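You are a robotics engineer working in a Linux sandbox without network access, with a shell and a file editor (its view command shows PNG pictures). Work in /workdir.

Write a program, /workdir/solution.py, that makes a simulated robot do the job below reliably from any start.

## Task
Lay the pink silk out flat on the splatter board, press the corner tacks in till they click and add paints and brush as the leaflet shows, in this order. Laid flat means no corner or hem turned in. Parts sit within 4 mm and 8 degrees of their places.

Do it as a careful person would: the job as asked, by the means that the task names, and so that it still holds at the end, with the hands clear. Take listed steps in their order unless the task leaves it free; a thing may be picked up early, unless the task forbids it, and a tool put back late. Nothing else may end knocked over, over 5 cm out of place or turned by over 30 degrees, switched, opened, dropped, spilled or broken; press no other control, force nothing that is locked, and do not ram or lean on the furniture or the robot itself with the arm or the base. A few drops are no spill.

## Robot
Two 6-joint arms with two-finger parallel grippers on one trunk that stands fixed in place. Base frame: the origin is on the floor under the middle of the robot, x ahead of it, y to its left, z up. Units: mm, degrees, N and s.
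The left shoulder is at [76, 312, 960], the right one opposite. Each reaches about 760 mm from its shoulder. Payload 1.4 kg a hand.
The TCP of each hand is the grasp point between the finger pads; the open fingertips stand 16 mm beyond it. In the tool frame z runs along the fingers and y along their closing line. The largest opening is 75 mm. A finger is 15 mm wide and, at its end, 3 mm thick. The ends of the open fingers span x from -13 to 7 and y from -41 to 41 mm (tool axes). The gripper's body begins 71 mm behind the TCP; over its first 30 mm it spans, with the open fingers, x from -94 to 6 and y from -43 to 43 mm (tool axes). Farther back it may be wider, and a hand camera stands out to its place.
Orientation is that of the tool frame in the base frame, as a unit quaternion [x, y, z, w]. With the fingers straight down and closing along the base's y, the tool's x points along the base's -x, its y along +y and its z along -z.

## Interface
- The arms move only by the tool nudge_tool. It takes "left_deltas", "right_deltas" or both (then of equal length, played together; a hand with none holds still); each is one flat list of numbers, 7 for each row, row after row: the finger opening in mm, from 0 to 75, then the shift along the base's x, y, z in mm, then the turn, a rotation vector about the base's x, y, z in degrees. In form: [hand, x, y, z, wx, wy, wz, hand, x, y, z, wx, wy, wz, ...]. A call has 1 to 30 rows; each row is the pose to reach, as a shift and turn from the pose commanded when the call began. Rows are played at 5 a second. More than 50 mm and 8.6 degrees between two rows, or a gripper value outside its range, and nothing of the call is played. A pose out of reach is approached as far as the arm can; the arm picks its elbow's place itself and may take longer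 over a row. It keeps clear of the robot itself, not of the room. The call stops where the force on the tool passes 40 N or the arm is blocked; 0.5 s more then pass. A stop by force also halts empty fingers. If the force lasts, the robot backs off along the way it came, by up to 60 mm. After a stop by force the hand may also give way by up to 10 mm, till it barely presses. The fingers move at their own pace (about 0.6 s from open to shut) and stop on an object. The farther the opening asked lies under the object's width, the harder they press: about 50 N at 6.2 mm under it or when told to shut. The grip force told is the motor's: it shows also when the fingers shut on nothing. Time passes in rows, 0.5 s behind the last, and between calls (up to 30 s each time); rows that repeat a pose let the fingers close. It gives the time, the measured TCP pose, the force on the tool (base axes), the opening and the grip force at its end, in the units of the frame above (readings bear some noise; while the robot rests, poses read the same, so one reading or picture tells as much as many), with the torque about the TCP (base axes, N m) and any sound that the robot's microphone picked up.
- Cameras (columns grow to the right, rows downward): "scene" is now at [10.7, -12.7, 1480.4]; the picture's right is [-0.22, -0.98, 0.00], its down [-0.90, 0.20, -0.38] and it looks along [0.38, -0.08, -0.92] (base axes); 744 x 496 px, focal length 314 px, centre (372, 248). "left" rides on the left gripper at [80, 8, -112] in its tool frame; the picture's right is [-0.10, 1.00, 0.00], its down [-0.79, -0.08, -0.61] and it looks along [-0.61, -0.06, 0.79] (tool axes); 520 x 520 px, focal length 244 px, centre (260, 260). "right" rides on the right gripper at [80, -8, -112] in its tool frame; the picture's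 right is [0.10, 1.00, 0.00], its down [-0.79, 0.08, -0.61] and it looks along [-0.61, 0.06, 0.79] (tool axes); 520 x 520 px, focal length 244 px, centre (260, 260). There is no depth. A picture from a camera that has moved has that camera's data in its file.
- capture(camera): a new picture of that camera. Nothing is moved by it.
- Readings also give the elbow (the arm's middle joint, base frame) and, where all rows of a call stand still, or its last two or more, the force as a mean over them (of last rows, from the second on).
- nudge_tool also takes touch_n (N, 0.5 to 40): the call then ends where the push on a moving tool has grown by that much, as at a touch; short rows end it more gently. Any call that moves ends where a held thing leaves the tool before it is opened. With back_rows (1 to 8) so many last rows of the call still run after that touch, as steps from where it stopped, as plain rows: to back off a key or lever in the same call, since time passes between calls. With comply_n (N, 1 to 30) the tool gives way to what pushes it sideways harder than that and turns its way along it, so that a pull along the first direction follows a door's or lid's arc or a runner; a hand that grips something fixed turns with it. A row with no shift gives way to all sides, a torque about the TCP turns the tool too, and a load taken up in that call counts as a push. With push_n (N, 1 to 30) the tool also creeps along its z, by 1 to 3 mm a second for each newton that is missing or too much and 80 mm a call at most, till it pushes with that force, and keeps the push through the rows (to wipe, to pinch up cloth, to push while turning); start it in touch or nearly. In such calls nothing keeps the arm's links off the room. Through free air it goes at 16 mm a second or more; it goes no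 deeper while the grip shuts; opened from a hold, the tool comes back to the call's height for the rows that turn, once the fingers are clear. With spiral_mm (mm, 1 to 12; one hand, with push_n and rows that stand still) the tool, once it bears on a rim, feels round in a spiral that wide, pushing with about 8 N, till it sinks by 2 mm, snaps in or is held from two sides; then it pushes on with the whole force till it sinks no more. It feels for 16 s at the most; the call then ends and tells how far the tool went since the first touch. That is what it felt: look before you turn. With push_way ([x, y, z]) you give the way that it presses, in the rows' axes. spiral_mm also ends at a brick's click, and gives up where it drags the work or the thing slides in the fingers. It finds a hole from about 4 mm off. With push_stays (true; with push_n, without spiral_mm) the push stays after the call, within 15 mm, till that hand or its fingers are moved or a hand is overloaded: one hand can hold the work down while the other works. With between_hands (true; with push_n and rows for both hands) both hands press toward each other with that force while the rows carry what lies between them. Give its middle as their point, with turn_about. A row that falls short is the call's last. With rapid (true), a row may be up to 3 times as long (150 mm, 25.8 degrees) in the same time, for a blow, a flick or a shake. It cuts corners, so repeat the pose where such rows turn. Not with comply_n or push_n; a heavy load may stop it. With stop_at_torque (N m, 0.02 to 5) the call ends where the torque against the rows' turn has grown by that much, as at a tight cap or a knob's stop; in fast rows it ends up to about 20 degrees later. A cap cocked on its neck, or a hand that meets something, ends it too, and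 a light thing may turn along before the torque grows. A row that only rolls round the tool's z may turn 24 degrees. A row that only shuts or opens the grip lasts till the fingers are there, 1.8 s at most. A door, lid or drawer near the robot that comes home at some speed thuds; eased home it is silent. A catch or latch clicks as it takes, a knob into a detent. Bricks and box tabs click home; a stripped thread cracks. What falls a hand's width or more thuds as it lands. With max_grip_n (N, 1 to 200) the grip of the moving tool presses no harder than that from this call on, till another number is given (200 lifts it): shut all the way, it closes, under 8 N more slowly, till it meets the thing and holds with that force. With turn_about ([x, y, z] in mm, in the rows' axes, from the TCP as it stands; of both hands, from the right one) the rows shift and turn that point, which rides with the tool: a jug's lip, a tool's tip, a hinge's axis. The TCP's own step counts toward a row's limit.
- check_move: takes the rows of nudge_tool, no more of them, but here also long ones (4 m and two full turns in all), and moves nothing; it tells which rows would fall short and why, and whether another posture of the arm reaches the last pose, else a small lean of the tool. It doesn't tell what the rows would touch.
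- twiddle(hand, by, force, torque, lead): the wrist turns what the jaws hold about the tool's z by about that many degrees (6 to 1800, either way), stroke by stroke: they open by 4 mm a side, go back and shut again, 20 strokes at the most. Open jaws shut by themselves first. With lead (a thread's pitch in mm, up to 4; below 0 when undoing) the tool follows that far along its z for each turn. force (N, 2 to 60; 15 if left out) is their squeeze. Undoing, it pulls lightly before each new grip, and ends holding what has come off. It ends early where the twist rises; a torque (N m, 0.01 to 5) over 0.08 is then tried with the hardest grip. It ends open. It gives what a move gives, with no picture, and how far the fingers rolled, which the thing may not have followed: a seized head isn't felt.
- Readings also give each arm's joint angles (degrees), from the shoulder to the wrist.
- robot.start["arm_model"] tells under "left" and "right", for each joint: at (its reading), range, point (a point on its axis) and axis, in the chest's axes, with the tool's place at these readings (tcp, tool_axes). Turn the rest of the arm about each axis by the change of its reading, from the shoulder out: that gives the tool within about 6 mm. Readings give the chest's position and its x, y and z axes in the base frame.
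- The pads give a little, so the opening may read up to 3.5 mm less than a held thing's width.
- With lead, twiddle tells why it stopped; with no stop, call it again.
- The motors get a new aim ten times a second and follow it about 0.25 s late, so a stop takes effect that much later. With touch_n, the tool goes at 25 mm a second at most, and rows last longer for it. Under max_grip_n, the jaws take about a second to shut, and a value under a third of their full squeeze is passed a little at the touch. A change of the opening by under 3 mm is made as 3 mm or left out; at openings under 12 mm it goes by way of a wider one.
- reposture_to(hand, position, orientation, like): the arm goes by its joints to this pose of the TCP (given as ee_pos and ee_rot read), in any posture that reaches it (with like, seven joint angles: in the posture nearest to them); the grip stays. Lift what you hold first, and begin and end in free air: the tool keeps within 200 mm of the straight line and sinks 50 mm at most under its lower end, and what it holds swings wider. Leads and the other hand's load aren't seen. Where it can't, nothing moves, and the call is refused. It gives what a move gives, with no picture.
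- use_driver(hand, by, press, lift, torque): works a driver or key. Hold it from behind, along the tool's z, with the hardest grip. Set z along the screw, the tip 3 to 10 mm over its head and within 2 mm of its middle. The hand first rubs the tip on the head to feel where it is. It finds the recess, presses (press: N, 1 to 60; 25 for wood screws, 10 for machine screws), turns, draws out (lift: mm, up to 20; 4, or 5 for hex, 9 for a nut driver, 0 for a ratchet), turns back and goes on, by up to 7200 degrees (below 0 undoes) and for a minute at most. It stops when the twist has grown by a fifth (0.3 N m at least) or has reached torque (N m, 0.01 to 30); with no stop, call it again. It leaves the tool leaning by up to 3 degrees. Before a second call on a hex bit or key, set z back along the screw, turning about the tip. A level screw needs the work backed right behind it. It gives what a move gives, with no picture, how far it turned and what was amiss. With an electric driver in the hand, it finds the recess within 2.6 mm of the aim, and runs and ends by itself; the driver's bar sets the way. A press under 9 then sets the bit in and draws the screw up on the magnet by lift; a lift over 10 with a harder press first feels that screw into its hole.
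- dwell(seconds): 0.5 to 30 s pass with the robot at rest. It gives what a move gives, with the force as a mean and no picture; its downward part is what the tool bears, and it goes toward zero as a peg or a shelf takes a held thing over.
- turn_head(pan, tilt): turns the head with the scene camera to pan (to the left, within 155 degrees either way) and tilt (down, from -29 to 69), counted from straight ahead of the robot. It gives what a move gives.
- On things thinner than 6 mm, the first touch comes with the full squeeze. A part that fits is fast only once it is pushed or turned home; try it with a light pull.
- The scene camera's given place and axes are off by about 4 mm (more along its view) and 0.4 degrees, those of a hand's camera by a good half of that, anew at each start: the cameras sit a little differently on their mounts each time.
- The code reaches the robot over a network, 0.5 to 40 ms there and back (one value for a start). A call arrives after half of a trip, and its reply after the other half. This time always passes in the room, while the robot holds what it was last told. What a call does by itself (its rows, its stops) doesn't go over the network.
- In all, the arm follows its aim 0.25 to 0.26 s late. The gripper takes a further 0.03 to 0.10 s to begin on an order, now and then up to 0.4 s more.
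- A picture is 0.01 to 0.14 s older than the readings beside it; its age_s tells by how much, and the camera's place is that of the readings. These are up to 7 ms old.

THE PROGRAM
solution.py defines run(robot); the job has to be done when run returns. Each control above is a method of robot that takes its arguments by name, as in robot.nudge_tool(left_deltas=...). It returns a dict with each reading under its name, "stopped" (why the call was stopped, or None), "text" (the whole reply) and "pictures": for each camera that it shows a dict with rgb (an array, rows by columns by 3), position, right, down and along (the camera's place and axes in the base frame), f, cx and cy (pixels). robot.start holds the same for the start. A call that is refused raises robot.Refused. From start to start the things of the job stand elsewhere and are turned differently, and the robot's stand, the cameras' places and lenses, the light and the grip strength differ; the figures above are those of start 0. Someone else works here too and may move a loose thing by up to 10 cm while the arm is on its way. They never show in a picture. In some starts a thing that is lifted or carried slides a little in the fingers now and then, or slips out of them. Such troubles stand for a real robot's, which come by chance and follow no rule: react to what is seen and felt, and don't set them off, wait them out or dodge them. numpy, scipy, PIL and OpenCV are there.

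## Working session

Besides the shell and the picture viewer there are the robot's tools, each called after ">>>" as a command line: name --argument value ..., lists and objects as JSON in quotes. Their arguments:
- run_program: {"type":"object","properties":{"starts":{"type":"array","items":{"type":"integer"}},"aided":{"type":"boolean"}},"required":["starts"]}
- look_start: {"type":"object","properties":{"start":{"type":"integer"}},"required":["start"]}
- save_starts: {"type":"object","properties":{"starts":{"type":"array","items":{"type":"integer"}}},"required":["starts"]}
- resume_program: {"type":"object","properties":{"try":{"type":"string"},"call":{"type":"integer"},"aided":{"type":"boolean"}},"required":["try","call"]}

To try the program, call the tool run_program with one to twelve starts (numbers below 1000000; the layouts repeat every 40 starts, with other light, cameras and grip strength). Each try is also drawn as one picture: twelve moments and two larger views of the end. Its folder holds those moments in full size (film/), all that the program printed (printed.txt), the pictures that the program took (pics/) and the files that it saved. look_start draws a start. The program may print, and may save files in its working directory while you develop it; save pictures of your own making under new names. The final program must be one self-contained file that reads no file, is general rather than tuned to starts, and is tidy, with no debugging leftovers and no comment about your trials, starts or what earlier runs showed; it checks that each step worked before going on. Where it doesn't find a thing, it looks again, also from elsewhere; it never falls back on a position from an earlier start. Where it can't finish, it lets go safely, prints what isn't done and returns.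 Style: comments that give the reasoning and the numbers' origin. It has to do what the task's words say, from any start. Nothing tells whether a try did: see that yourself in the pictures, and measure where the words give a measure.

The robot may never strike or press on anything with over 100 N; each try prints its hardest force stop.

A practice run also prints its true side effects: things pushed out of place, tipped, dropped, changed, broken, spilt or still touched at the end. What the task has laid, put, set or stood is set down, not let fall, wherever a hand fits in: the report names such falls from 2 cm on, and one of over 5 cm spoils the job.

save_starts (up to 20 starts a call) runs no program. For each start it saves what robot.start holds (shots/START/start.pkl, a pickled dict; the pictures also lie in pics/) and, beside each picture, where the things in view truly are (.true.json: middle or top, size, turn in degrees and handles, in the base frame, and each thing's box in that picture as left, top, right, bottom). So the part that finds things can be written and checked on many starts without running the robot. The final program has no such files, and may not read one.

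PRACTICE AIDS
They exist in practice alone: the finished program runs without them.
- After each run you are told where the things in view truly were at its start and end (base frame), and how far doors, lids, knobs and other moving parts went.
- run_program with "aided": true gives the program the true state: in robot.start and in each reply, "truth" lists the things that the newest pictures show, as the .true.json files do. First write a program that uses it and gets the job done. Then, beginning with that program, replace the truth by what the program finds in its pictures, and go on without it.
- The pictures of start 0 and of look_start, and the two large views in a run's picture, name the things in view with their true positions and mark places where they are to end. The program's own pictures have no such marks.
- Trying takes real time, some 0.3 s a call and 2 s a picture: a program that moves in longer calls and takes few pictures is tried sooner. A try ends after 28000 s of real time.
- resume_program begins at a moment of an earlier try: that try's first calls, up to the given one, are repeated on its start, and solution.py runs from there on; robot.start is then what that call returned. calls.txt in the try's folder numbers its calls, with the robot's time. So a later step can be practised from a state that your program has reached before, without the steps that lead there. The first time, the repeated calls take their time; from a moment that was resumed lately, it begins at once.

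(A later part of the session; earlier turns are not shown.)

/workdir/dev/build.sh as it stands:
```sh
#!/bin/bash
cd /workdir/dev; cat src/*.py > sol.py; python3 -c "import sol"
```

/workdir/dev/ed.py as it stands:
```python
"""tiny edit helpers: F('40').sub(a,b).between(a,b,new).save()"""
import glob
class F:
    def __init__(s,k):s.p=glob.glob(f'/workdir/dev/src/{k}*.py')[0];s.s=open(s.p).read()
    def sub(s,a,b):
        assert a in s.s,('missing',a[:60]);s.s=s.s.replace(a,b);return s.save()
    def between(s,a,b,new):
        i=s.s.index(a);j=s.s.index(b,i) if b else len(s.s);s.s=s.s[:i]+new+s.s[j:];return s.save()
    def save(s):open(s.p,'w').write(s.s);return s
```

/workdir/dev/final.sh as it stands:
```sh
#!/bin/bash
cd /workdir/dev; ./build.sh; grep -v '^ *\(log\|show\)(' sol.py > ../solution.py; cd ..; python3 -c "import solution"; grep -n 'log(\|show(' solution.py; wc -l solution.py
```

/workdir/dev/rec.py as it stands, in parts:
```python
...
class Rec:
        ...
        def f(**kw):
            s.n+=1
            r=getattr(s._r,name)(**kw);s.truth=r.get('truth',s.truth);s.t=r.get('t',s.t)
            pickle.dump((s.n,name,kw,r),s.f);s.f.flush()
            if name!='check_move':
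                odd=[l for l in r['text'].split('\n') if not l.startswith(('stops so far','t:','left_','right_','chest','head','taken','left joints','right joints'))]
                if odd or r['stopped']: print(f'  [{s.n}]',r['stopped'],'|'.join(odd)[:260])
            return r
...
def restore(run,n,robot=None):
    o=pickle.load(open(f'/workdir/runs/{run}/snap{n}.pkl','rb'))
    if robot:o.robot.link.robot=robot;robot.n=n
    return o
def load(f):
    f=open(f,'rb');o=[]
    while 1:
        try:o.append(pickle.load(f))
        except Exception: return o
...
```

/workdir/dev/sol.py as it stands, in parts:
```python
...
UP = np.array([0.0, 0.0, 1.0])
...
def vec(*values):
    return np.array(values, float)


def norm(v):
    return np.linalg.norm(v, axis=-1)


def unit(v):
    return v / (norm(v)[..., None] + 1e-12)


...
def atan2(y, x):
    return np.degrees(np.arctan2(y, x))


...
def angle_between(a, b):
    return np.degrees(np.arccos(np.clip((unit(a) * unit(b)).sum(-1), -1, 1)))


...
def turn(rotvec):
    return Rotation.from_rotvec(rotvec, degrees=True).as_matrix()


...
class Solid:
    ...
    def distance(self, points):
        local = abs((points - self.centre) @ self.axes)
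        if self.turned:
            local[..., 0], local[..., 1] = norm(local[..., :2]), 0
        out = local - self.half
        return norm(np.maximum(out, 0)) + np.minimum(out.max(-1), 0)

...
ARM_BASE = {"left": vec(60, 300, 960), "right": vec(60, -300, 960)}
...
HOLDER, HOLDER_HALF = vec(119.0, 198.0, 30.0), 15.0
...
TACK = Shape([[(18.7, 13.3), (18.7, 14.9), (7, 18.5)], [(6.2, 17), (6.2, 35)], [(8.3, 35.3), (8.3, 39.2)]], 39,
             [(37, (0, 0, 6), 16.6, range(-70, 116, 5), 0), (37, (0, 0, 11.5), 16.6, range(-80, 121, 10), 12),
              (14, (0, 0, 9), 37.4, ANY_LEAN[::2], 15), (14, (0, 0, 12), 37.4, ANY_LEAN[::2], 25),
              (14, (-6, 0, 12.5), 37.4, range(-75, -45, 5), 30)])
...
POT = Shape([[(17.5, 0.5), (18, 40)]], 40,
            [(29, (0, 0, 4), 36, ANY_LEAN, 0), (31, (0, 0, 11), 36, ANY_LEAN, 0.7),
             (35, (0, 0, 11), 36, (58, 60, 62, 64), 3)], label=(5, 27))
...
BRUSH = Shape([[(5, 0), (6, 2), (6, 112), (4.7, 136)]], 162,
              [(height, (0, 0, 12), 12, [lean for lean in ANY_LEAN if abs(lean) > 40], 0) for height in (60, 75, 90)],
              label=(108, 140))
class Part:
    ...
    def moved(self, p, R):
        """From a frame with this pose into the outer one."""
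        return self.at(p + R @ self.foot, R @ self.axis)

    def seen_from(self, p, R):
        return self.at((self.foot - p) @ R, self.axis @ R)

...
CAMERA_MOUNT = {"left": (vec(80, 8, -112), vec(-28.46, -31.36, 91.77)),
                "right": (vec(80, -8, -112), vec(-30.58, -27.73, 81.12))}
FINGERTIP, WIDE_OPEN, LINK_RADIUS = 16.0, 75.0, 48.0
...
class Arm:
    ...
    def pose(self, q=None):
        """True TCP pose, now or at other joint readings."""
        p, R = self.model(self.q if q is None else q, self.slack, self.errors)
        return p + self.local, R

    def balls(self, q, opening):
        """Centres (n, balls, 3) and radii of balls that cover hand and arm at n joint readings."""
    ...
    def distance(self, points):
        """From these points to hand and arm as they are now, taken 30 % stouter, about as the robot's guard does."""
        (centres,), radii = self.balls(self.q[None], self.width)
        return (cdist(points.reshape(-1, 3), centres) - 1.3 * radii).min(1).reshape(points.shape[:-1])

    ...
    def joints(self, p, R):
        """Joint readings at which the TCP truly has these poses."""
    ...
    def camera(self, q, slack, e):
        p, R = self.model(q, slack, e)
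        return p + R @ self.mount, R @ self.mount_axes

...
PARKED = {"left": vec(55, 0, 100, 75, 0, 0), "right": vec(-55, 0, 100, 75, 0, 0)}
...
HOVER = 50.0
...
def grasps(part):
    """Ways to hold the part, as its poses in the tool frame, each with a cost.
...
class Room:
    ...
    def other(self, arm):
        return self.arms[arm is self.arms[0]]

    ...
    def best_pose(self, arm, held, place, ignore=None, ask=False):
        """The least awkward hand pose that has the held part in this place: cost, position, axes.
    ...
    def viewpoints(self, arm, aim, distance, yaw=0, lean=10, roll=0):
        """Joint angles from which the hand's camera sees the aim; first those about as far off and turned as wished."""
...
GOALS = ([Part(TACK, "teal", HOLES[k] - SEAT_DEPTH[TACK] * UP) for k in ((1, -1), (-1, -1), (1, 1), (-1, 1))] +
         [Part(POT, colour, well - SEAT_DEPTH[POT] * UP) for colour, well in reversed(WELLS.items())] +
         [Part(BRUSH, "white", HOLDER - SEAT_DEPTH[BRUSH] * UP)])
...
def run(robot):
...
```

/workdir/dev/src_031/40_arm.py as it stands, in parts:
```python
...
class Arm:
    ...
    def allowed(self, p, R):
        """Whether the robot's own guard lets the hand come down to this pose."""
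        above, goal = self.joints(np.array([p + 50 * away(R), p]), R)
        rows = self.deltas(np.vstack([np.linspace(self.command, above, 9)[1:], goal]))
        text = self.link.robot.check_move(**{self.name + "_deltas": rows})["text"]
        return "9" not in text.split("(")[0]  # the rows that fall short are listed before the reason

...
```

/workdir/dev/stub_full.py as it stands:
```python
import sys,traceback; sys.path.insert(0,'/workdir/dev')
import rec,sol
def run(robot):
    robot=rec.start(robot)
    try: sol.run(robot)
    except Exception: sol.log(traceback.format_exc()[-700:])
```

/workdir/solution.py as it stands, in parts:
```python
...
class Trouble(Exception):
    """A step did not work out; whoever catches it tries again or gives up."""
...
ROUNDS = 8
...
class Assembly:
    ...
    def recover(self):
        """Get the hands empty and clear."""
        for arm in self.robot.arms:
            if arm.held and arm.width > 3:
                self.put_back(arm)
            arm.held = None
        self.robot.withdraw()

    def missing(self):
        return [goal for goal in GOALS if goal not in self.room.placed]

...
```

View /workdir/v/c.png

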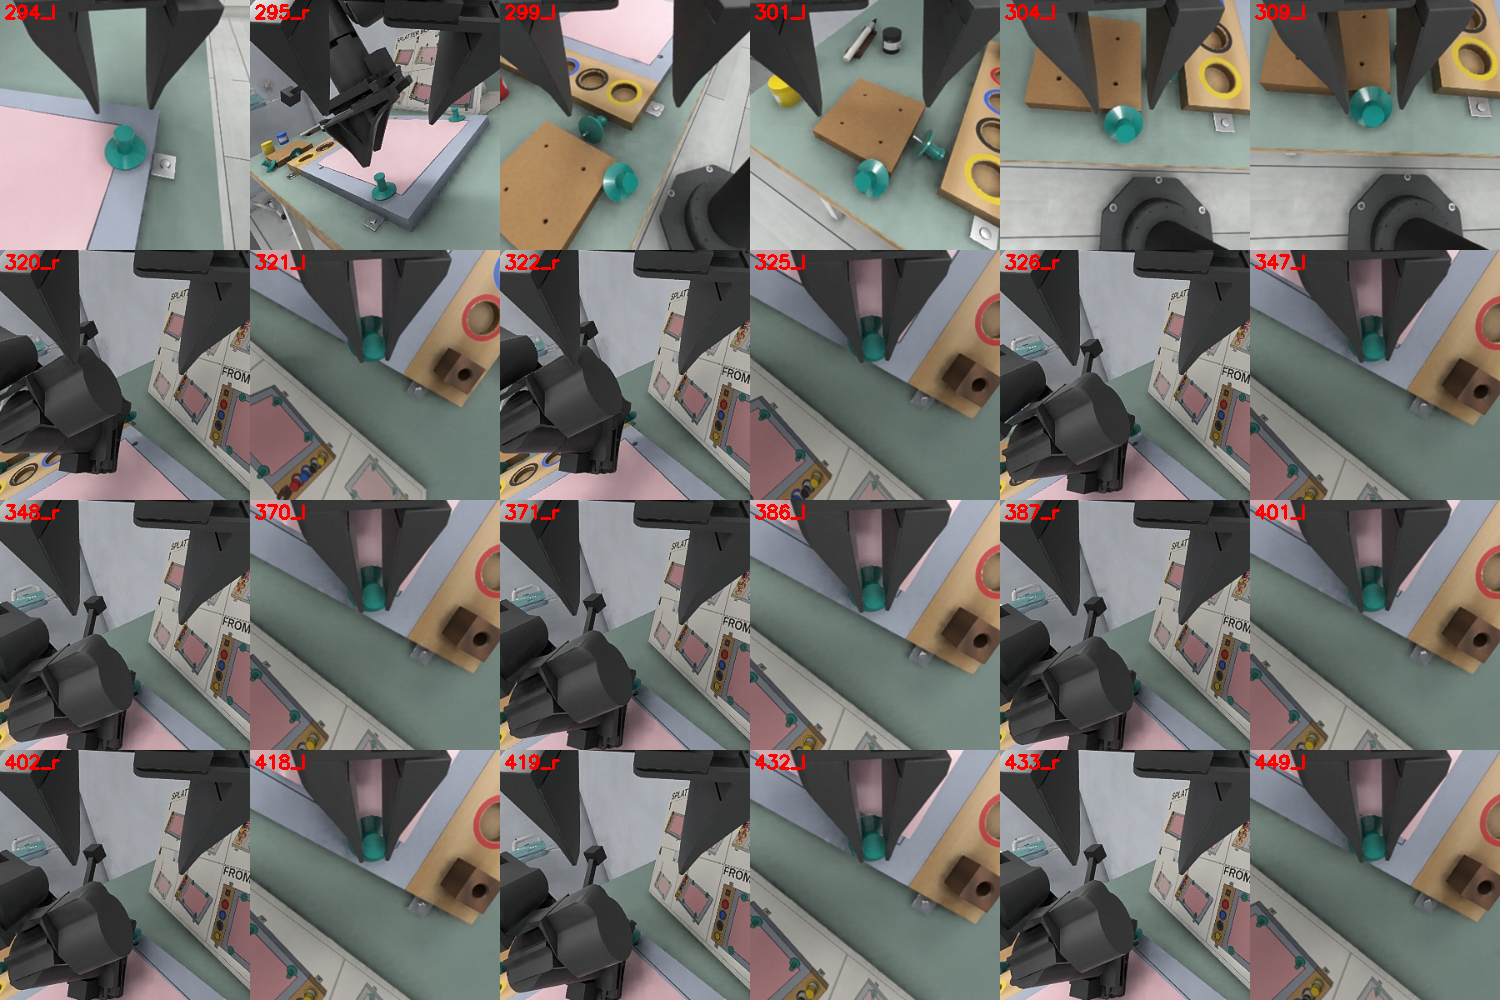

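```bash
cd /workdir/dev; cp -r src src_051
python3 - <<'EOF'
from ed import F
F('50').between('''        if len(q) and self.other(arm).held:''',None,'''        holder = self.other(arm)
        if len(q) and holder.held:
            # The hand that is watched will go down, and its command as far again when it presses.
            centres, radii = arm.balls(q, WIDE_OPEN)
            q = q[np.min([holder.distance(centres + depth * UP) - radii for depth in (HOVER, 2 * HOVER)], (0, 2)) > 30]
        if len(q) and holder.held:
            # Views that this hand or its arm would block come last. Its fingers end within 45 mm of the part's foot.
            foot = holder.held.moved(*holder.pose()).foot
            ways = unit(arm.camera(q, arm.slack, arm.errors)[0] - foot)
            free = holder.distance(foot + np.arange(45, 240, 15)[:, None, None] * ways).min(0)
            q = q[np.argsort(-np.minimum(free, 10), kind="stable")]
        return q

''')
EOF
./build.sh; cat > t_sight.py <<'EOF'
import rec,sol,glob,sys,pickle
from sol import *
import multiprocessing as mp
def go(run):
    n=[int(f.split('snap')[1][:-4]) for f in glob.glob(f'/workdir/runs/{run}/snap*.pkl')][0]
    o=rec.restore(run,n);rb=o.robot;room=o.room;out=[]
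    rb.link.reply=dict(rb.link.reply)
    for goal in GOALS[:4]+[GOALS[4],GOALS[7],GOALS[8]]:
      for arm in rb.arms:
        w=room.other(arm)
        for held,c in grasps(goal):
            lean=round(float(atan2(-held.axis[0],-held.axis[2])))
            if c>3 or lean not in((-55,-30,0,40) if goal.shape is TACK else (-30,10) if goal.shape is POT else (80,)):continue
            if goal.shape is not TACK and any(x[1]==goal.name and x[2]==arm.name and x[4]==lean for x in out):continue
            w.q=PARKED[w.name].copy();w.held=None
            cost,p,R=room.best_pose(arm,held,goal)
            if cost>12:continue
            arm.q=arm.joints(p+HOVER*UP,R);arm.held=held;rb.link.reply[arm.name+'_gripper_width']=held.girth;rb.link.reply[w.name+'_gripper_width']=75
            mouth=HOLDER[2] if goal.shape is BRUSH else 0
            aim=vec(*goal.foot[:2],mouth+25)
            q=room.viewpoints(w,aim,240,0,45)
            def fr(q):
                foot=held.moved(*arm.pose()).foot;e=w.camera(q,w.slack,w.errors)[0]
                return round(arm.distance(foot+np.arange(45,240,15)[:,None]*unit(e-foot)).min()),round(norm(e-foot)),round(float(angle_between(e-foot,UP)))
            out.append((run[-3:],goal.name,arm.name,goal.foot[:2].tolist(),lean,len(q),fr(q[0]) if len(q) else None))
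            arm.held=None
    return out
if __name__=='__main__':
    O=sum(mp.Pool(2).map(go,['049_start3','049_start49','049_start75','049_start76','049_start61']),[])
    pickle.dump(O,open(sys.argv[1],'wb'))
EOF
python3 t_sight.py /tmp/new.pkl; cp src/50_room.py /tmp/50new.py; cp src_051/50_room.py src/; ./build.sh; python3 t_sight.py /tmp/old.pkl; cp /tmp/50new.py src/50_room.py; ./build.sh; python3 - <<'EOF'
import pickle
A,B=[pickle.load(open(f'/tmp/{k}.pkl','rb')) for k in('old','new')]
print(len(A),'none',sum(a[5]==0 for a in A),'blocked old',sum(bool(a[6]) and a[6][0]<0 for a in A),'new',sum(bool(a[6]) and a[6][0]<0 for a in B))
for a,b in zip(A,B):
    if a[6]!=b[6] or not a[6] or a[6][0]<5:print(*a,'->',b[6])
EOF
```

```text
134 none 1 blocked old 4 new 0
rt3 tack left [-131.0, 95.0] -55 27 (9, 311, 64) -> (14, 309, 52)
rt3 tack left [-131.0, 95.0] -30 12 (6, 394, 70) -> (13, 395, 70)
rt3 tack right [-131.0, 95.0] -55 12 (5, 309, 56) -> (18, 310, 60)
rt3 yellow pot left [-119.0, 198.0] -30 19 (4, 393, 70) -> (11, 394, 70)
t49 yellow pot left [-119.0, 198.0] -30 40 (3, 390, 54) -> (11, 393, 70)
t75 tack left [131.0, 95.0] -30 20 (7, 392, 70) -> (26, 394, 78)
t75 red pot left [55.0, 198.0] -30 19 (-4, 394, 70) -> (10, 394, 70)
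t75 yellow pot right [-119.0, 198.0] 10 0 None -> None
t76 red pot left [55.0, 198.0] -30 23 (-2, 392, 70) -> (11, 393, 76)
t76 red pot right [55.0, 198.0] -30 17 (-2, 392, 70) -> (11, 393, 76)
t76 yellow pot left [-119.0, 198.0] -30 4 (-6, 393, 68) -> (15, 394, 78)
t61 red pot left [55.0, 198.0] -30 39 (1, 392, 70) -> (18, 394, 78)
t61 yellow pot left [-119.0, 198.0] -30 14 (5, 392, 62) -> (11, 394, 70)
```

```bash
cd /workdir/dev; python3 - <<'EOF'
import json,rec,sol,glob
from sol import *
d='/workdir/runs/053_start622/pics/'
B=vec(450,-40,760)
j=json.load(open(d+'325_left.json'));Rc=np.column_stack([j['right'],j['down'],j['along']]);R=Rc@turn(CAMERA_MOUNT['left'][1]).T;p=j['position']-R@CAMERA_MOUNT['left'][0]
print(p-B,R.round(2),'lean',atan2(-R[2,0],-R[2,2]))
j=json.load(open(d+'326_right.json'));e=j['position']-B;print(e)
run='049_start61'
n=[int(f.split('snap')[1][:-4]) for f in glob.glob(f'/workdir/runs/{run}/snap*.pkl')][0]
o=rec.restore(run,n);rb=o.robot;room=o.room;arm,w=rb.arms
for a in rb.arms:a.base=ARM_BASE[a.name]-B;a.axes=np.eye(3);a.errors=0*a.errors;a.local=0*a.local
room.plate.centre=room.plate.centre+(0,-50,0)
arm.q=arm.joints(p-B+28*UP,R);print(arm.q);rb.link.reply['left_gripper_width']=16
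arm.held=Part(TACK,'teal',arm.pose()[0]+R@(0,0,6)-37*UP).seen_from(*arm.pose());foot=arm.held.moved(*arm.pose()).foot
print(foot,arm.distance(foot+np.arange(45,240,15)[:,None]*unit(e-foot)).round())
w.q=PARKED['right'].copy();q=room.viewpoints(w,foot-15*UP,240,0,45);print(len(q))
for k in q[:60:20]:
    e=w.camera(k,w.slack,w.errors)[0];print(e.round(),arm.distance(foot+np.arange(45,240,15)[:,None]*unit(e-foot)).round())
EOF
```

```text
[137.9 102.5  42.5] [[ 0.6  0.6  0.6]
 [ 0.4 -0.8  0.5]
 [ 0.7 -0.1 -0.7]] lean -47.172674807995975
[  27.4 -223.2  235.6]
[ -38.9   67.6   54.1   44.3   45.6 -113.4]
[141.4 105.2  29.4] [ 7. 10. 13. 15.  7.  4.  8. 17. 29. 34. 36. 41. 47.]
35
[  27. -243.  175.] [13. 15. 20. 21. 15. 14. 18. 26. 36. 47. 54. 59. 65.]
[ 152. -207.   84.] [ 28.  36.  45.  54.  56.  60.  66.  74.  83.  93. 104. 115. 127.]
```

```bash
cd /workdir/dev; python3 - <<'EOF'
from ed import F
F('50').between('''            # Views that this hand or its arm would block''',None,'''            # The line of sight to the part has to pass that hand and its wrist by 12 degrees; other views come last.
            foot, along = holder.held.moved(*holder.pose()).foot, np.arange(45, 240, 15)[:, None]
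            ways = unit(arm.camera(q, arm.slack, arm.errors)[0] - foot)
            passing = atan2(holder.distance(foot + along[..., None] * ways), along).min(0)
            q = q[np.argsort(-np.minimum(passing, 12), kind="stable")]
        return q

''')
s=open('t_sight.py').read().replace("round(arm.distance(foot+np.arange(45,240,15)[:,None]*unit(e-foot)).min())","round(atan2(arm.distance(foot+np.arange(45,240,15)[:,None]*unit(e-foot)),np.arange(45,240,15)).min())").replace("(-55,-30,0,40)","(-65,-45,-30,0,40)")
open('t_sight.py','w').write(s)
EOF
./build.sh; python3 t_sight.py /tmp/new.pkl; cp src/50_room.py /tmp/50new.py; cp src_051/50_room.py src/; ./build.sh; python3 t_sight.py /tmp/old.pkl; cp /tmp/50new.py src/50_room.py; ./build.sh; python3 - <<'EOF'
import pickle
A,B=[pickle.load(open(f'/tmp/{k}.pkl','rb')) for k in('old','new')]
print(len(A),'none',sum(a[5]==0 for a in A),'blocked old',sum(bool(a[6]) and a[6][0]<12 for a in A),'new',sum(bool(a[6]) and a[6][0]<12 for a in B))
for a,b in zip(A,B):
    if a[6]!=b[6] or not a[6] or a[6][0]<5:print(*a,'->',b[6])
EOF
```

```text
153 none 1 blocked old 20 new 2
rt3 tack left [-131.0, 95.0] -45 8 (9, 309, 56) -> (13, 311, 64)
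rt3 tack left [-131.0, 95.0] -30 12 (3, 394, 70) -> (15, 395, 70)
rt3 red pot left [55.0, 198.0] -30 37 (6, 395, 78) -> (14, 397, 86)
rt3 yellow pot left [-119.0, 198.0] -30 19 (2, 393, 70) -> (12, 394, 70)
t49 tack right [131.0, -95.0] -45 6 (5, 396, 86) -> (9, 394, 86)
t49 tack right [131.0, -95.0] -30 26 (3, 394, 70) -> (18, 398, 86)
t49 tack left [131.0, 95.0] -45 19 (7, 390, 68) -> (13, 390, 70)
t49 tack left [131.0, 95.0] -30 29 (3, 394, 70) -> (16, 397, 84)
t49 red pot left [55.0, 198.0] -30 29 (7, 394, 78) -> (15, 397, 86)
t49 yellow pot left [-119.0, 198.0] -30 40 (4, 390, 54) -> (12, 393, 70)
t75 tack left [131.0, 95.0] -45 8 (6, 395, 86) -> (14, 395, 86)
t75 tack left [131.0, 95.0] -30 21 (3, 394, 70) -> (16, 397, 84)
t75 red pot left [55.0, 198.0] -30 19 (-2, 394, 70) -> (13, 396, 84)
t75 yellow pot right [-119.0, 198.0] 10 0 None -> None
t76 red pot left [55.0, 198.0] -30 23 (-1, 392, 70) -> (19, 312, 77)
t76 red pot right [55.0, 198.0] -30 17 (-1, 392, 70) -> (12, 395, 84)
t76 yellow pot left [-119.0, 198.0] -30 4 (-3, 393, 68) -> (7, 394, 76)
t61 tack right [131.0, -95.0] -45 11 (5, 396, 86) -> (13, 393, 84)
t61 tack left [131.0, 95.0] -45 38 (4, 389, 60) -> (15, 390, 70)
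t61 red pot left [55.0, 198.0] -30 39 (0, 392, 70) -> (12, 395, 84)
t61 yellow pot left [-119.0, 198.0] -30 14 (6, 392, 62) -> (13, 396, 84)
```

```bash
cd /workdir/dev; python3 - <<'EOF'
from ed import F
F('50').between('''            # The line of sight to the part has to pass''',None,'''            # The line of sight to the part should clear that hand, its wrist and the board by 12 degrees.
            foot, along = holder.held.moved(*holder.pose()).foot, np.arange(45, 240, 15)[:, None]
            ways = unit(arm.camera(q, arm.slack, arm.errors)[0] - foot)
            gaps = np.minimum(holder.distance(foot + along[..., None] * ways), along * ways[:, 2])
            q = q[np.argsort(-np.minimum(atan2(gaps, along).min(0), 12), kind="stable")]
        return q

''')
F('10').sub('''    """A step did not work out; whoever catches it tries again or gives up."""
''','''    """A step did not work out; whoever catches it tries again or gives up."""


class Stuck(Trouble):
    """A part can't be taken without more force than is allowed."""
''')
F('70').sub('raise Trouble(f"the {part.name} is stuck in the table")','raise Stuck(f"the {part.name} is stuck in the table")').sub('''        rounds, last = [], Trouble("a part does not stay in its seat")
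        while rounds.count(len(self.missing())) < ROUNDS:
''','''        rounds, troubles = [], [Trouble("a part does not stay in its seat")]
        # A part that is stuck gets a second look, to be sure; more goes would not free it.
        while rounds.count(len(self.missing())) < ROUNDS and sum(isinstance(one, Stuck) for one in troubles) < 2:
''').sub('''                last = trouble
        self.recover()
        raise last''','''                troubles.append(trouble)
        self.recover()
        raise troubles[-1]''')
EOF
./build.sh; python3 t_sight.py /tmp/new.pkl; python3 - <<'EOF'
import pickle
A,B=[pickle.load(open(f'/tmp/{k}.pkl','rb')) for k in('old','new')]
print([(a[6],b[6]) for a,b in zip(A,B) if a[6]!=b[6]])
EOF
cp stub_full.py ../solution.py
```

```text
[((9, 309, 56), (13, 311, 64)), ((3, 394, 70), (15, 395, 70)), ((6, 395, 78), (13, 392, 76)), ((2, 393, 70), (12, 394, 70)), ((5, 396, 86), (4, 394, 84)), ((3, 394, 70), (11, 396, 78)), ((7, 390, 68), (13, 390, 70)), ((3, 394, 70), (13, 392, 68)), ((7, 394, 78), (17, 392, 76)), ((4, 390, 54), (12, 393, 70)), ((38, 235, 78), (31, 311, 62)), ((38, 235, 78), (30, 312, 62)), ((6, 395, 86), (10, 393, 78)), ((3, 394, 70), (16, 394, 78)), ((38, 235, 78), (36, 234, 73)), ((-2, 394, 70), (10, 393, 78)), ((39, 235, 79), (31, 311, 62)), ((38, 235, 80), (30, 311, 62)), ((-1, 392, 70), (19, 312, 77)), ((-1, 392, 70), (12, 391, 70)), ((-3, 393, 68), (7, 394, 76)), ((5, 396, 86), (10, 392, 76)), ((4, 389, 60), (15, 390, 70)), ((0, 392, 70), (18, 392, 76)), ((6, 392, 62), (12, 394, 68))]
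```

```bash
cd /workdir; cat solution.py | head -30; ls dev | head -100; cat dev/final.sh dev/build.sh
```

```text
import sys,traceback; sys.path.insert(0,'/workdir/dev')
import rec,sol
def run(robot):
    robot=rec.start(robot)
    try: sol.run(robot)
    except Exception: sol.log(traceback.format_exc()[-700:])
__pycache__
ba.py
before.py
build.sh
cal.pkl
cal2.pkl
calls.py
cols.py
corner.py
ed.py
ends.py
errs.pkl
exp_carry.py
exp_guard.py
exp_guard2.py
exp_lay.py
exp_lay2.py
final.sh
fit.py
fric.py
guard.py
held
held.py
joints.py
k.py
kin0.py
layouts.pkl
mk_held.py
mk_lost.py
mk_surveys.py
mont.py
o
old_35.py
old_60_spread.py
old_views.py
pic.py
rec.py
rect.py
scene_poses.pkl
scenes.py
sk.py
sol.py
solution_033.py
solution_043.py
solution_051.py
src
src_031
src_033
src_043
src_049
src_051
stub_35.py
stub_full.py
stub_nosilk.py
stub_pat.py
stub_putback.py
stub_resume.py
survey.py
surveys
t1.py
t2.py
t_252.py
t_35.py
t_black.py
t_black2.py
t_black3.py
t_block.py
t_cal.py
t_cal2.py
t_end.py
t_find.py
t_find2.py
t_fit.py
t_glare.py
t_guard.py
t_held.py
t_mc.py
t_mc2.py
t_plan.py
t_sight.py
t_silk.py
t_stiff.py
t_surv.py
t_touch.py
t_touch2.py
t_touch3.py
t_x.py
t_y.py
tackaxes.pkl
tips.py
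trk.py
#!/bin/bash
cd /workdir/dev; ./build.sh; grep -v '^ *\(log\|show\)(' sol.py > ../solution.py; cd ..; python3 -c "import solution"; grep -n 'log(\|show(' solution.py; wc -l solution.py
#!/bin/bash
cd /workdir/dev; cat src/*.py > sol.py; python3 -c "import sol"
```

```bash
cd /workdir; ls runs | tail -15; diff -r dev/src dev/src_051
```

```text
051_start610
051_start611
052_start610
053_start612
053_start613
053_start614
053_start615
053_start616
053_start617
053_start618
053_start619
053_start620
053_start621
053_start622
053_start623
diff -r dev/src/10_geometry.py dev/src_051/10_geometry.py
22,25d21
< class Stuck(Trouble):
<     """A part can't be taken without more force than is allowed."""
< 
< 
diff -r dev/src/50_room.py dev/src_051/50_room.py
283,284c283
<         holder = self.other(arm)
<         if len(q) and holder.held:
---
>         if len(q) and self.other(arm).held:
287,293c286,287
<             q = q[np.min([holder.distance(centres + depth * UP) - radii for depth in (HOVER, 2 * HOVER)], (0, 2)) > 30]
<         if len(q) and holder.held:
<             # The line of sight to the part should clear that hand, its wrist and the board by 12 degrees.
<             foot, along = holder.held.moved(*holder.pose()).foot, np.arange(45, 240, 15)[:, None]
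<             ways = unit(arm.camera(q, arm.slack, arm.errors)[0] - foot)
<             gaps = np.minimum(holder.distance(foot + along[..., None] * ways), along * ways[:, 2])
<             q = q[np.argsort(-np.minimum(atan2(gaps, along).min(0), 12), kind="stable")]
---
>             gaps = [self.other(arm).distance(centres + depth * UP) - radii for depth in (HOVER, 2 * HOVER)]
>             q = q[np.min(gaps, (0, 2)) > 30]
294a289
> 
diff -r dev/src/70_assembly.py dev/src_051/70_assembly.py
318c318
<                 raise Stuck(f"the {part.name} is stuck in the table")
---
>                 raise Trouble(f"the {part.name} is stuck in the table")
371,373c371,372
<         rounds, troubles = [], [Trouble("a part does not stay in its seat")]
<         # A part that is stuck gets a second look, to be sure; more goes would not free it.
<         while rounds.count(len(self.missing())) < ROUNDS and sum(isinstance(one, Stuck) for one in troubles) < 2:
---
>         rounds, last = [], Trouble("a part does not stay in its seat")
>         while rounds.count(len(self.missing())) < ROUNDS:
386c385
<                 troubles.append(trouble)
---
>                 last = trouble
388c387
<         raise troubles[-1]
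---
>         raise last
```

>>> run_program --starts '[622,623,408,422]' --aided true

```text
start 622: the program ran to its end; ended at 1481 s after 1047 calls; force stops 0; side effects: none; picture: runs/054_start622/film.png
truly, at the start (base frame, mm): pink silk middle [413.0, -341.0, 757.0], its own corners [[439.0, -279.0, 740.0], [452.0, -408.0, 740.0], [343.0, -440.0, 740.0], [347.0, -228.0, 742.0]], 43% lying open; splatter board top [450.0, -40.0, 760.0], turned -90.0 degrees; red paint pot middle [512.0, 247.0, 760.0], turned 67.0 degrees; blue paint pot middle [382.0, 474.0, 760.0], turned 56.0 degrees; black paint pot middle [510.0, 361.0, 760.0], turned 5.0 degrees; yellow paint pot middle [318.0, 438.0, 760.0], turned 169.0 degrees; white splatter brush middle [506.0, 423.0, 754.0], turned -80.0 degrees; silk tack middle [254.0, 385.0, 759.0], turned 93.0 degrees; silk tack middle [269.0, 267.0, 756.0], turned -21.0 degrees; silk tack middle [335.0, 228.0, 755.0], turned -15.0 degrees; silk tack middle [451.0, 274.0, 759.0], turned 94.0 degrees; tack block middle [340.0, 305.0, 749.0], turned -90.0 degrees; brush rest middle [500.0, 422.0, 747.0], turned -80.0 degrees
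truly, at the end (base frame, mm): pink silk middle [451.0, -38.0, 761.0], its own corners [[572.0, 87.0, 760.0], [577.0, -160.0, 760.0], [330.0, -165.0, 760.0], [324.0, 83.0, 762.0]], 100% lying open; splatter board top [450.0, -40.0, 760.0], turned -90.0 degrees; red paint pot middle [505.0, 158.0, 769.0], turned 73.0 degrees; blue paint pot middle [446.0, 159.0, 769.0], turned 25.0 degrees; black paint pot middle [388.0, 159.0, 769.0], turned -25.0 degrees; yellow paint pot middle [330.0, 159.0, 769.0], turned 124.0 degrees; white splatter brush middle [568.0, 158.0, 841.0], turned -118.0 degrees; silk tack middle [319.0, -135.0, 768.0], turned -72.0 degrees; silk tack middle [581.0, 55.0, 768.0], turned -127.0 degrees; silk tack middle [319.0, 55.0, 768.0], turned -138.0 degrees; silk tack middle [581.0, -135.0, 768.0], turned 120.0 degrees; tack block middle [340.0, 305.0, 749.0], turned -90.0 degrees; brush rest middle [500.0, 421.0, 747.0], turned -81.0 degrees

start 623: the program ran to its end; ended at 908 s after 667 calls; force stops 0; side effects: none; picture: runs/054_start623/film.png
truly, at the start (base frame, mm): pink silk middle [463.0, -341.0, 757.0], its own corners [[489.0, -279.0, 740.0], [502.0, -409.0, 740.0], [393.0, -441.0, 740.0], [397.0, -228.0, 742.0]], 43% lying open; splatter board top [500.0, -40.0, 760.0], turned -90.0 degrees; red paint pot middle [543.0, 463.0, 760.0], turned 178.0 degrees; blue paint pot middle [506.0, 266.0, 760.0], turned -40.0 degrees; black paint pot middle [644.0, 333.0, 760.0], turned 149.0 degrees; yellow paint pot middle [633.0, 219.0, 760.0], turned -173.0 degrees; white splatter brush middle [624.0, 400.0, 754.0], turned -82.0 degrees; silk tack middle [574.0, 287.0, 759.0], turned 154.0 degrees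; silk tack middle [394.0, 454.0, 759.0], turned 161.0 degrees; silk tack middle [381.0, 216.0, 756.0], turned 106.0 degrees; silk tack middle [462.0, 436.0, 759.0], turned -172.0 degrees; tack block middle [390.0, 305.0, 749.0], turned -90.0 degrees
truly, at the end (base frame, mm): pink silk middle [501.0, -40.0, 760.0], its own corners [[624.0, 84.0, 760.0], [625.0, -164.0, 760.0], [377.0, -162.0, 760.0], [378.0, 85.0, 761.0]], 100% lying open; splatter board top [500.0, -40.0, 760.0], turned -90.0 degrees; red paint pot middle [555.0, 158.0, 769.0], turned 164.0 degrees; blue paint pot middle [497.0, 158.0, 769.0], turned -40.0 degrees; black paint pot middle [439.0, 158.0, 769.0], turned 144.0 degrees; yellow paint pot middle [380.0, 158.0, 769.0], turned -114.0 degrees; white splatter brush middle [618.0, 158.0, 841.0], turned -111.0 degrees; silk tack middle [631.0, -135.0, 768.0], turned 43.0 degrees; silk tack middle [631.0, 55.0, 768.0], turned 121.0 degrees; silk tack middle [369.0, 55.0, 768.0], turned 158.0 degrees; silk tack middle [369.0, -135.0, 768.0], turned 134.0 degrees; tack block middle [390.0, 305.0, 749.0], turned -90.0 degrees

start 408: the program ran to its end; ended at 929 s after 662 calls; force stops 0; side effects: none; picture: runs/054_start408/film.png
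truly, at the start (base frame, mm): pink silk middle [363.0, -341.0, 757.0], its own corners [[389.0, -279.0, 740.0], [402.0, -409.0, 740.0], [293.0, -441.0, 740.0], [297.0, -228.0, 742.0]], 43% lying open; splatter board top [400.0, -40.0, 760.0], turned -90.0 degrees; red paint pot middle [242.0, 426.0, 760.0], turned -167.0 degrees; blue paint pot middle [504.0, 349.0, 760.0], turned 61.0 degrees; black paint pot middle [430.0, 283.0, 760.0], turned 164.0 degrees; yellow paint pot middle [558.0, 220.0, 760.0], turned -23.0 degrees; white splatter brush middle [403.0, 418.0, 754.0], turned -89.0 degrees; silk tack middle [354.0, 213.0, 757.0], turned -54.0 degrees; silk tack middle [408.0, 357.0, 759.0], turned -134.0 degrees; silk tack middle [227.0, 365.0, 756.0], turned -20.0 degrees; silk tack middle [482.0, 477.0, 759.0], turned -93.0 degrees; tack block middle [290.0, 313.0, 749.0], turned -96.0 degrees; brush rest middle [397.0, 419.0, 747.0], turned -89.0 degrees
truly, at the end (base frame, mm): pink silk middle [400.0, -39.0, 760.0], its own corners [[523.0, 85.0, 760.0], [524.0, -163.0, 760.0], [277.0, -162.0, 760.0], [276.0, 85.0, 761.0]], 100% lying open; splatter board top [400.0, -40.0, 760.0], turned -90.0 degrees; red paint pot middle [454.0, 158.0, 769.0], turned -137.0 degrees; blue paint pot middle [397.0, 159.0, 769.0], turned 86.0 degrees; black paint pot middle [339.0, 159.0, 769.0], turned 159.0 degrees; yellow paint pot middle [280.0, 158.0, 769.0], turned -87.0 degrees; white splatter brush middle [518.0, 158.0, 841.0], turned -141.0 degrees; silk tack middle [531.0, 55.0, 768.0], turned -56.0 degrees; silk tack middle [269.0, -135.0, 768.0], turned 152.0 degrees; silk tack middle [269.0, 55.0, 768.0], turned 21.0 degrees; silk tack middle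 [531.0, -135.0, 768.0], turned -164.0 degrees; tack block middle [291.0, 313.0, 749.0], turned -97.0 degrees; brush rest middle [397.0, 417.0, 747.0], turned -90.0 degrees

start 422: the program ran to its end; ended at 1699 s after 1124 calls; force stops 0; side effects: none; picture: runs/054_start422/film.png
truly, at the start (base frame, mm): pink silk middle [413.0, -341.0, 757.0], its own corners [[439.0, -279.0, 740.0], [452.0, -409.0, 740.0], [343.0, -441.0, 740.0], [347.0, -228.0, 742.0]], 43% lying open; splatter board top [450.0, -40.0, 760.0], turned -90.0 degrees; red paint pot middle [513.0, 247.0, 760.0], turned 67.0 degrees; blue paint pot middle [383.0, 474.0, 760.0], turned 56.0 degrees; black paint pot middle [510.0, 361.0, 760.0], turned 5.0 degrees; yellow paint pot middle [318.0, 438.0, 760.0], turned 169.0 degrees; white splatter brush middle [506.0, 423.0, 754.0], turned -80.0 degrees; silk tack middle [255.0, 385.0, 759.0], turned 93.0 degrees; silk tack middle [270.0, 267.0, 756.0], turned -21.0 degrees; silk tack middle [335.0, 228.0, 755.0], turned -15.0 degrees; silk tack middle [451.0, 274.0, 759.0], turned 94.0 degrees; tack block middle [340.0, 305.0, 749.0], turned -90.0 degrees; brush rest middle [500.0, 422.0, 747.0], turned -80.0 degrees
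truly, at the end (base frame, mm): pink silk middle [450.0, -40.0, 760.0], its own corners [[573.0, 85.0, 760.0], [575.0, -163.0, 760.0], [327.0, -164.0, 760.0], [326.0, 84.0, 760.0]], 100% lying open; splatter board top [450.0, -40.0, 760.0], turned -90.0 degrees; red paint pot middle [505.0, 157.0, 769.0], turned 77.0 degrees; blue paint pot middle [446.0, 158.0, 769.0], turned 25.0 degrees; black paint pot middle [389.0, 158.0, 769.0], turned -15.0 degrees; yellow paint pot middle [330.0, 158.0, 769.0], turned 119.0 degrees; white splatter brush middle [568.0, 157.0, 841.0], turned -135.0 degrees; silk tack middle [319.0, -135.0, 768.0], turned -72.0 degrees; silk tack middle [581.0, 55.0, 768.0], turned -112.0 degrees; silk tack middle [319.0, 55.0, 768.0], turned 147.0 degrees; silk tack middle [581.0, -135.0, 768.0], turned 115.0 degrees; tack block middle [340.0, 305.0, 749.0], turned -90.0 degrees; brush rest middle [500.0, 422.0, 747.0], turned -80.0 degrees
```

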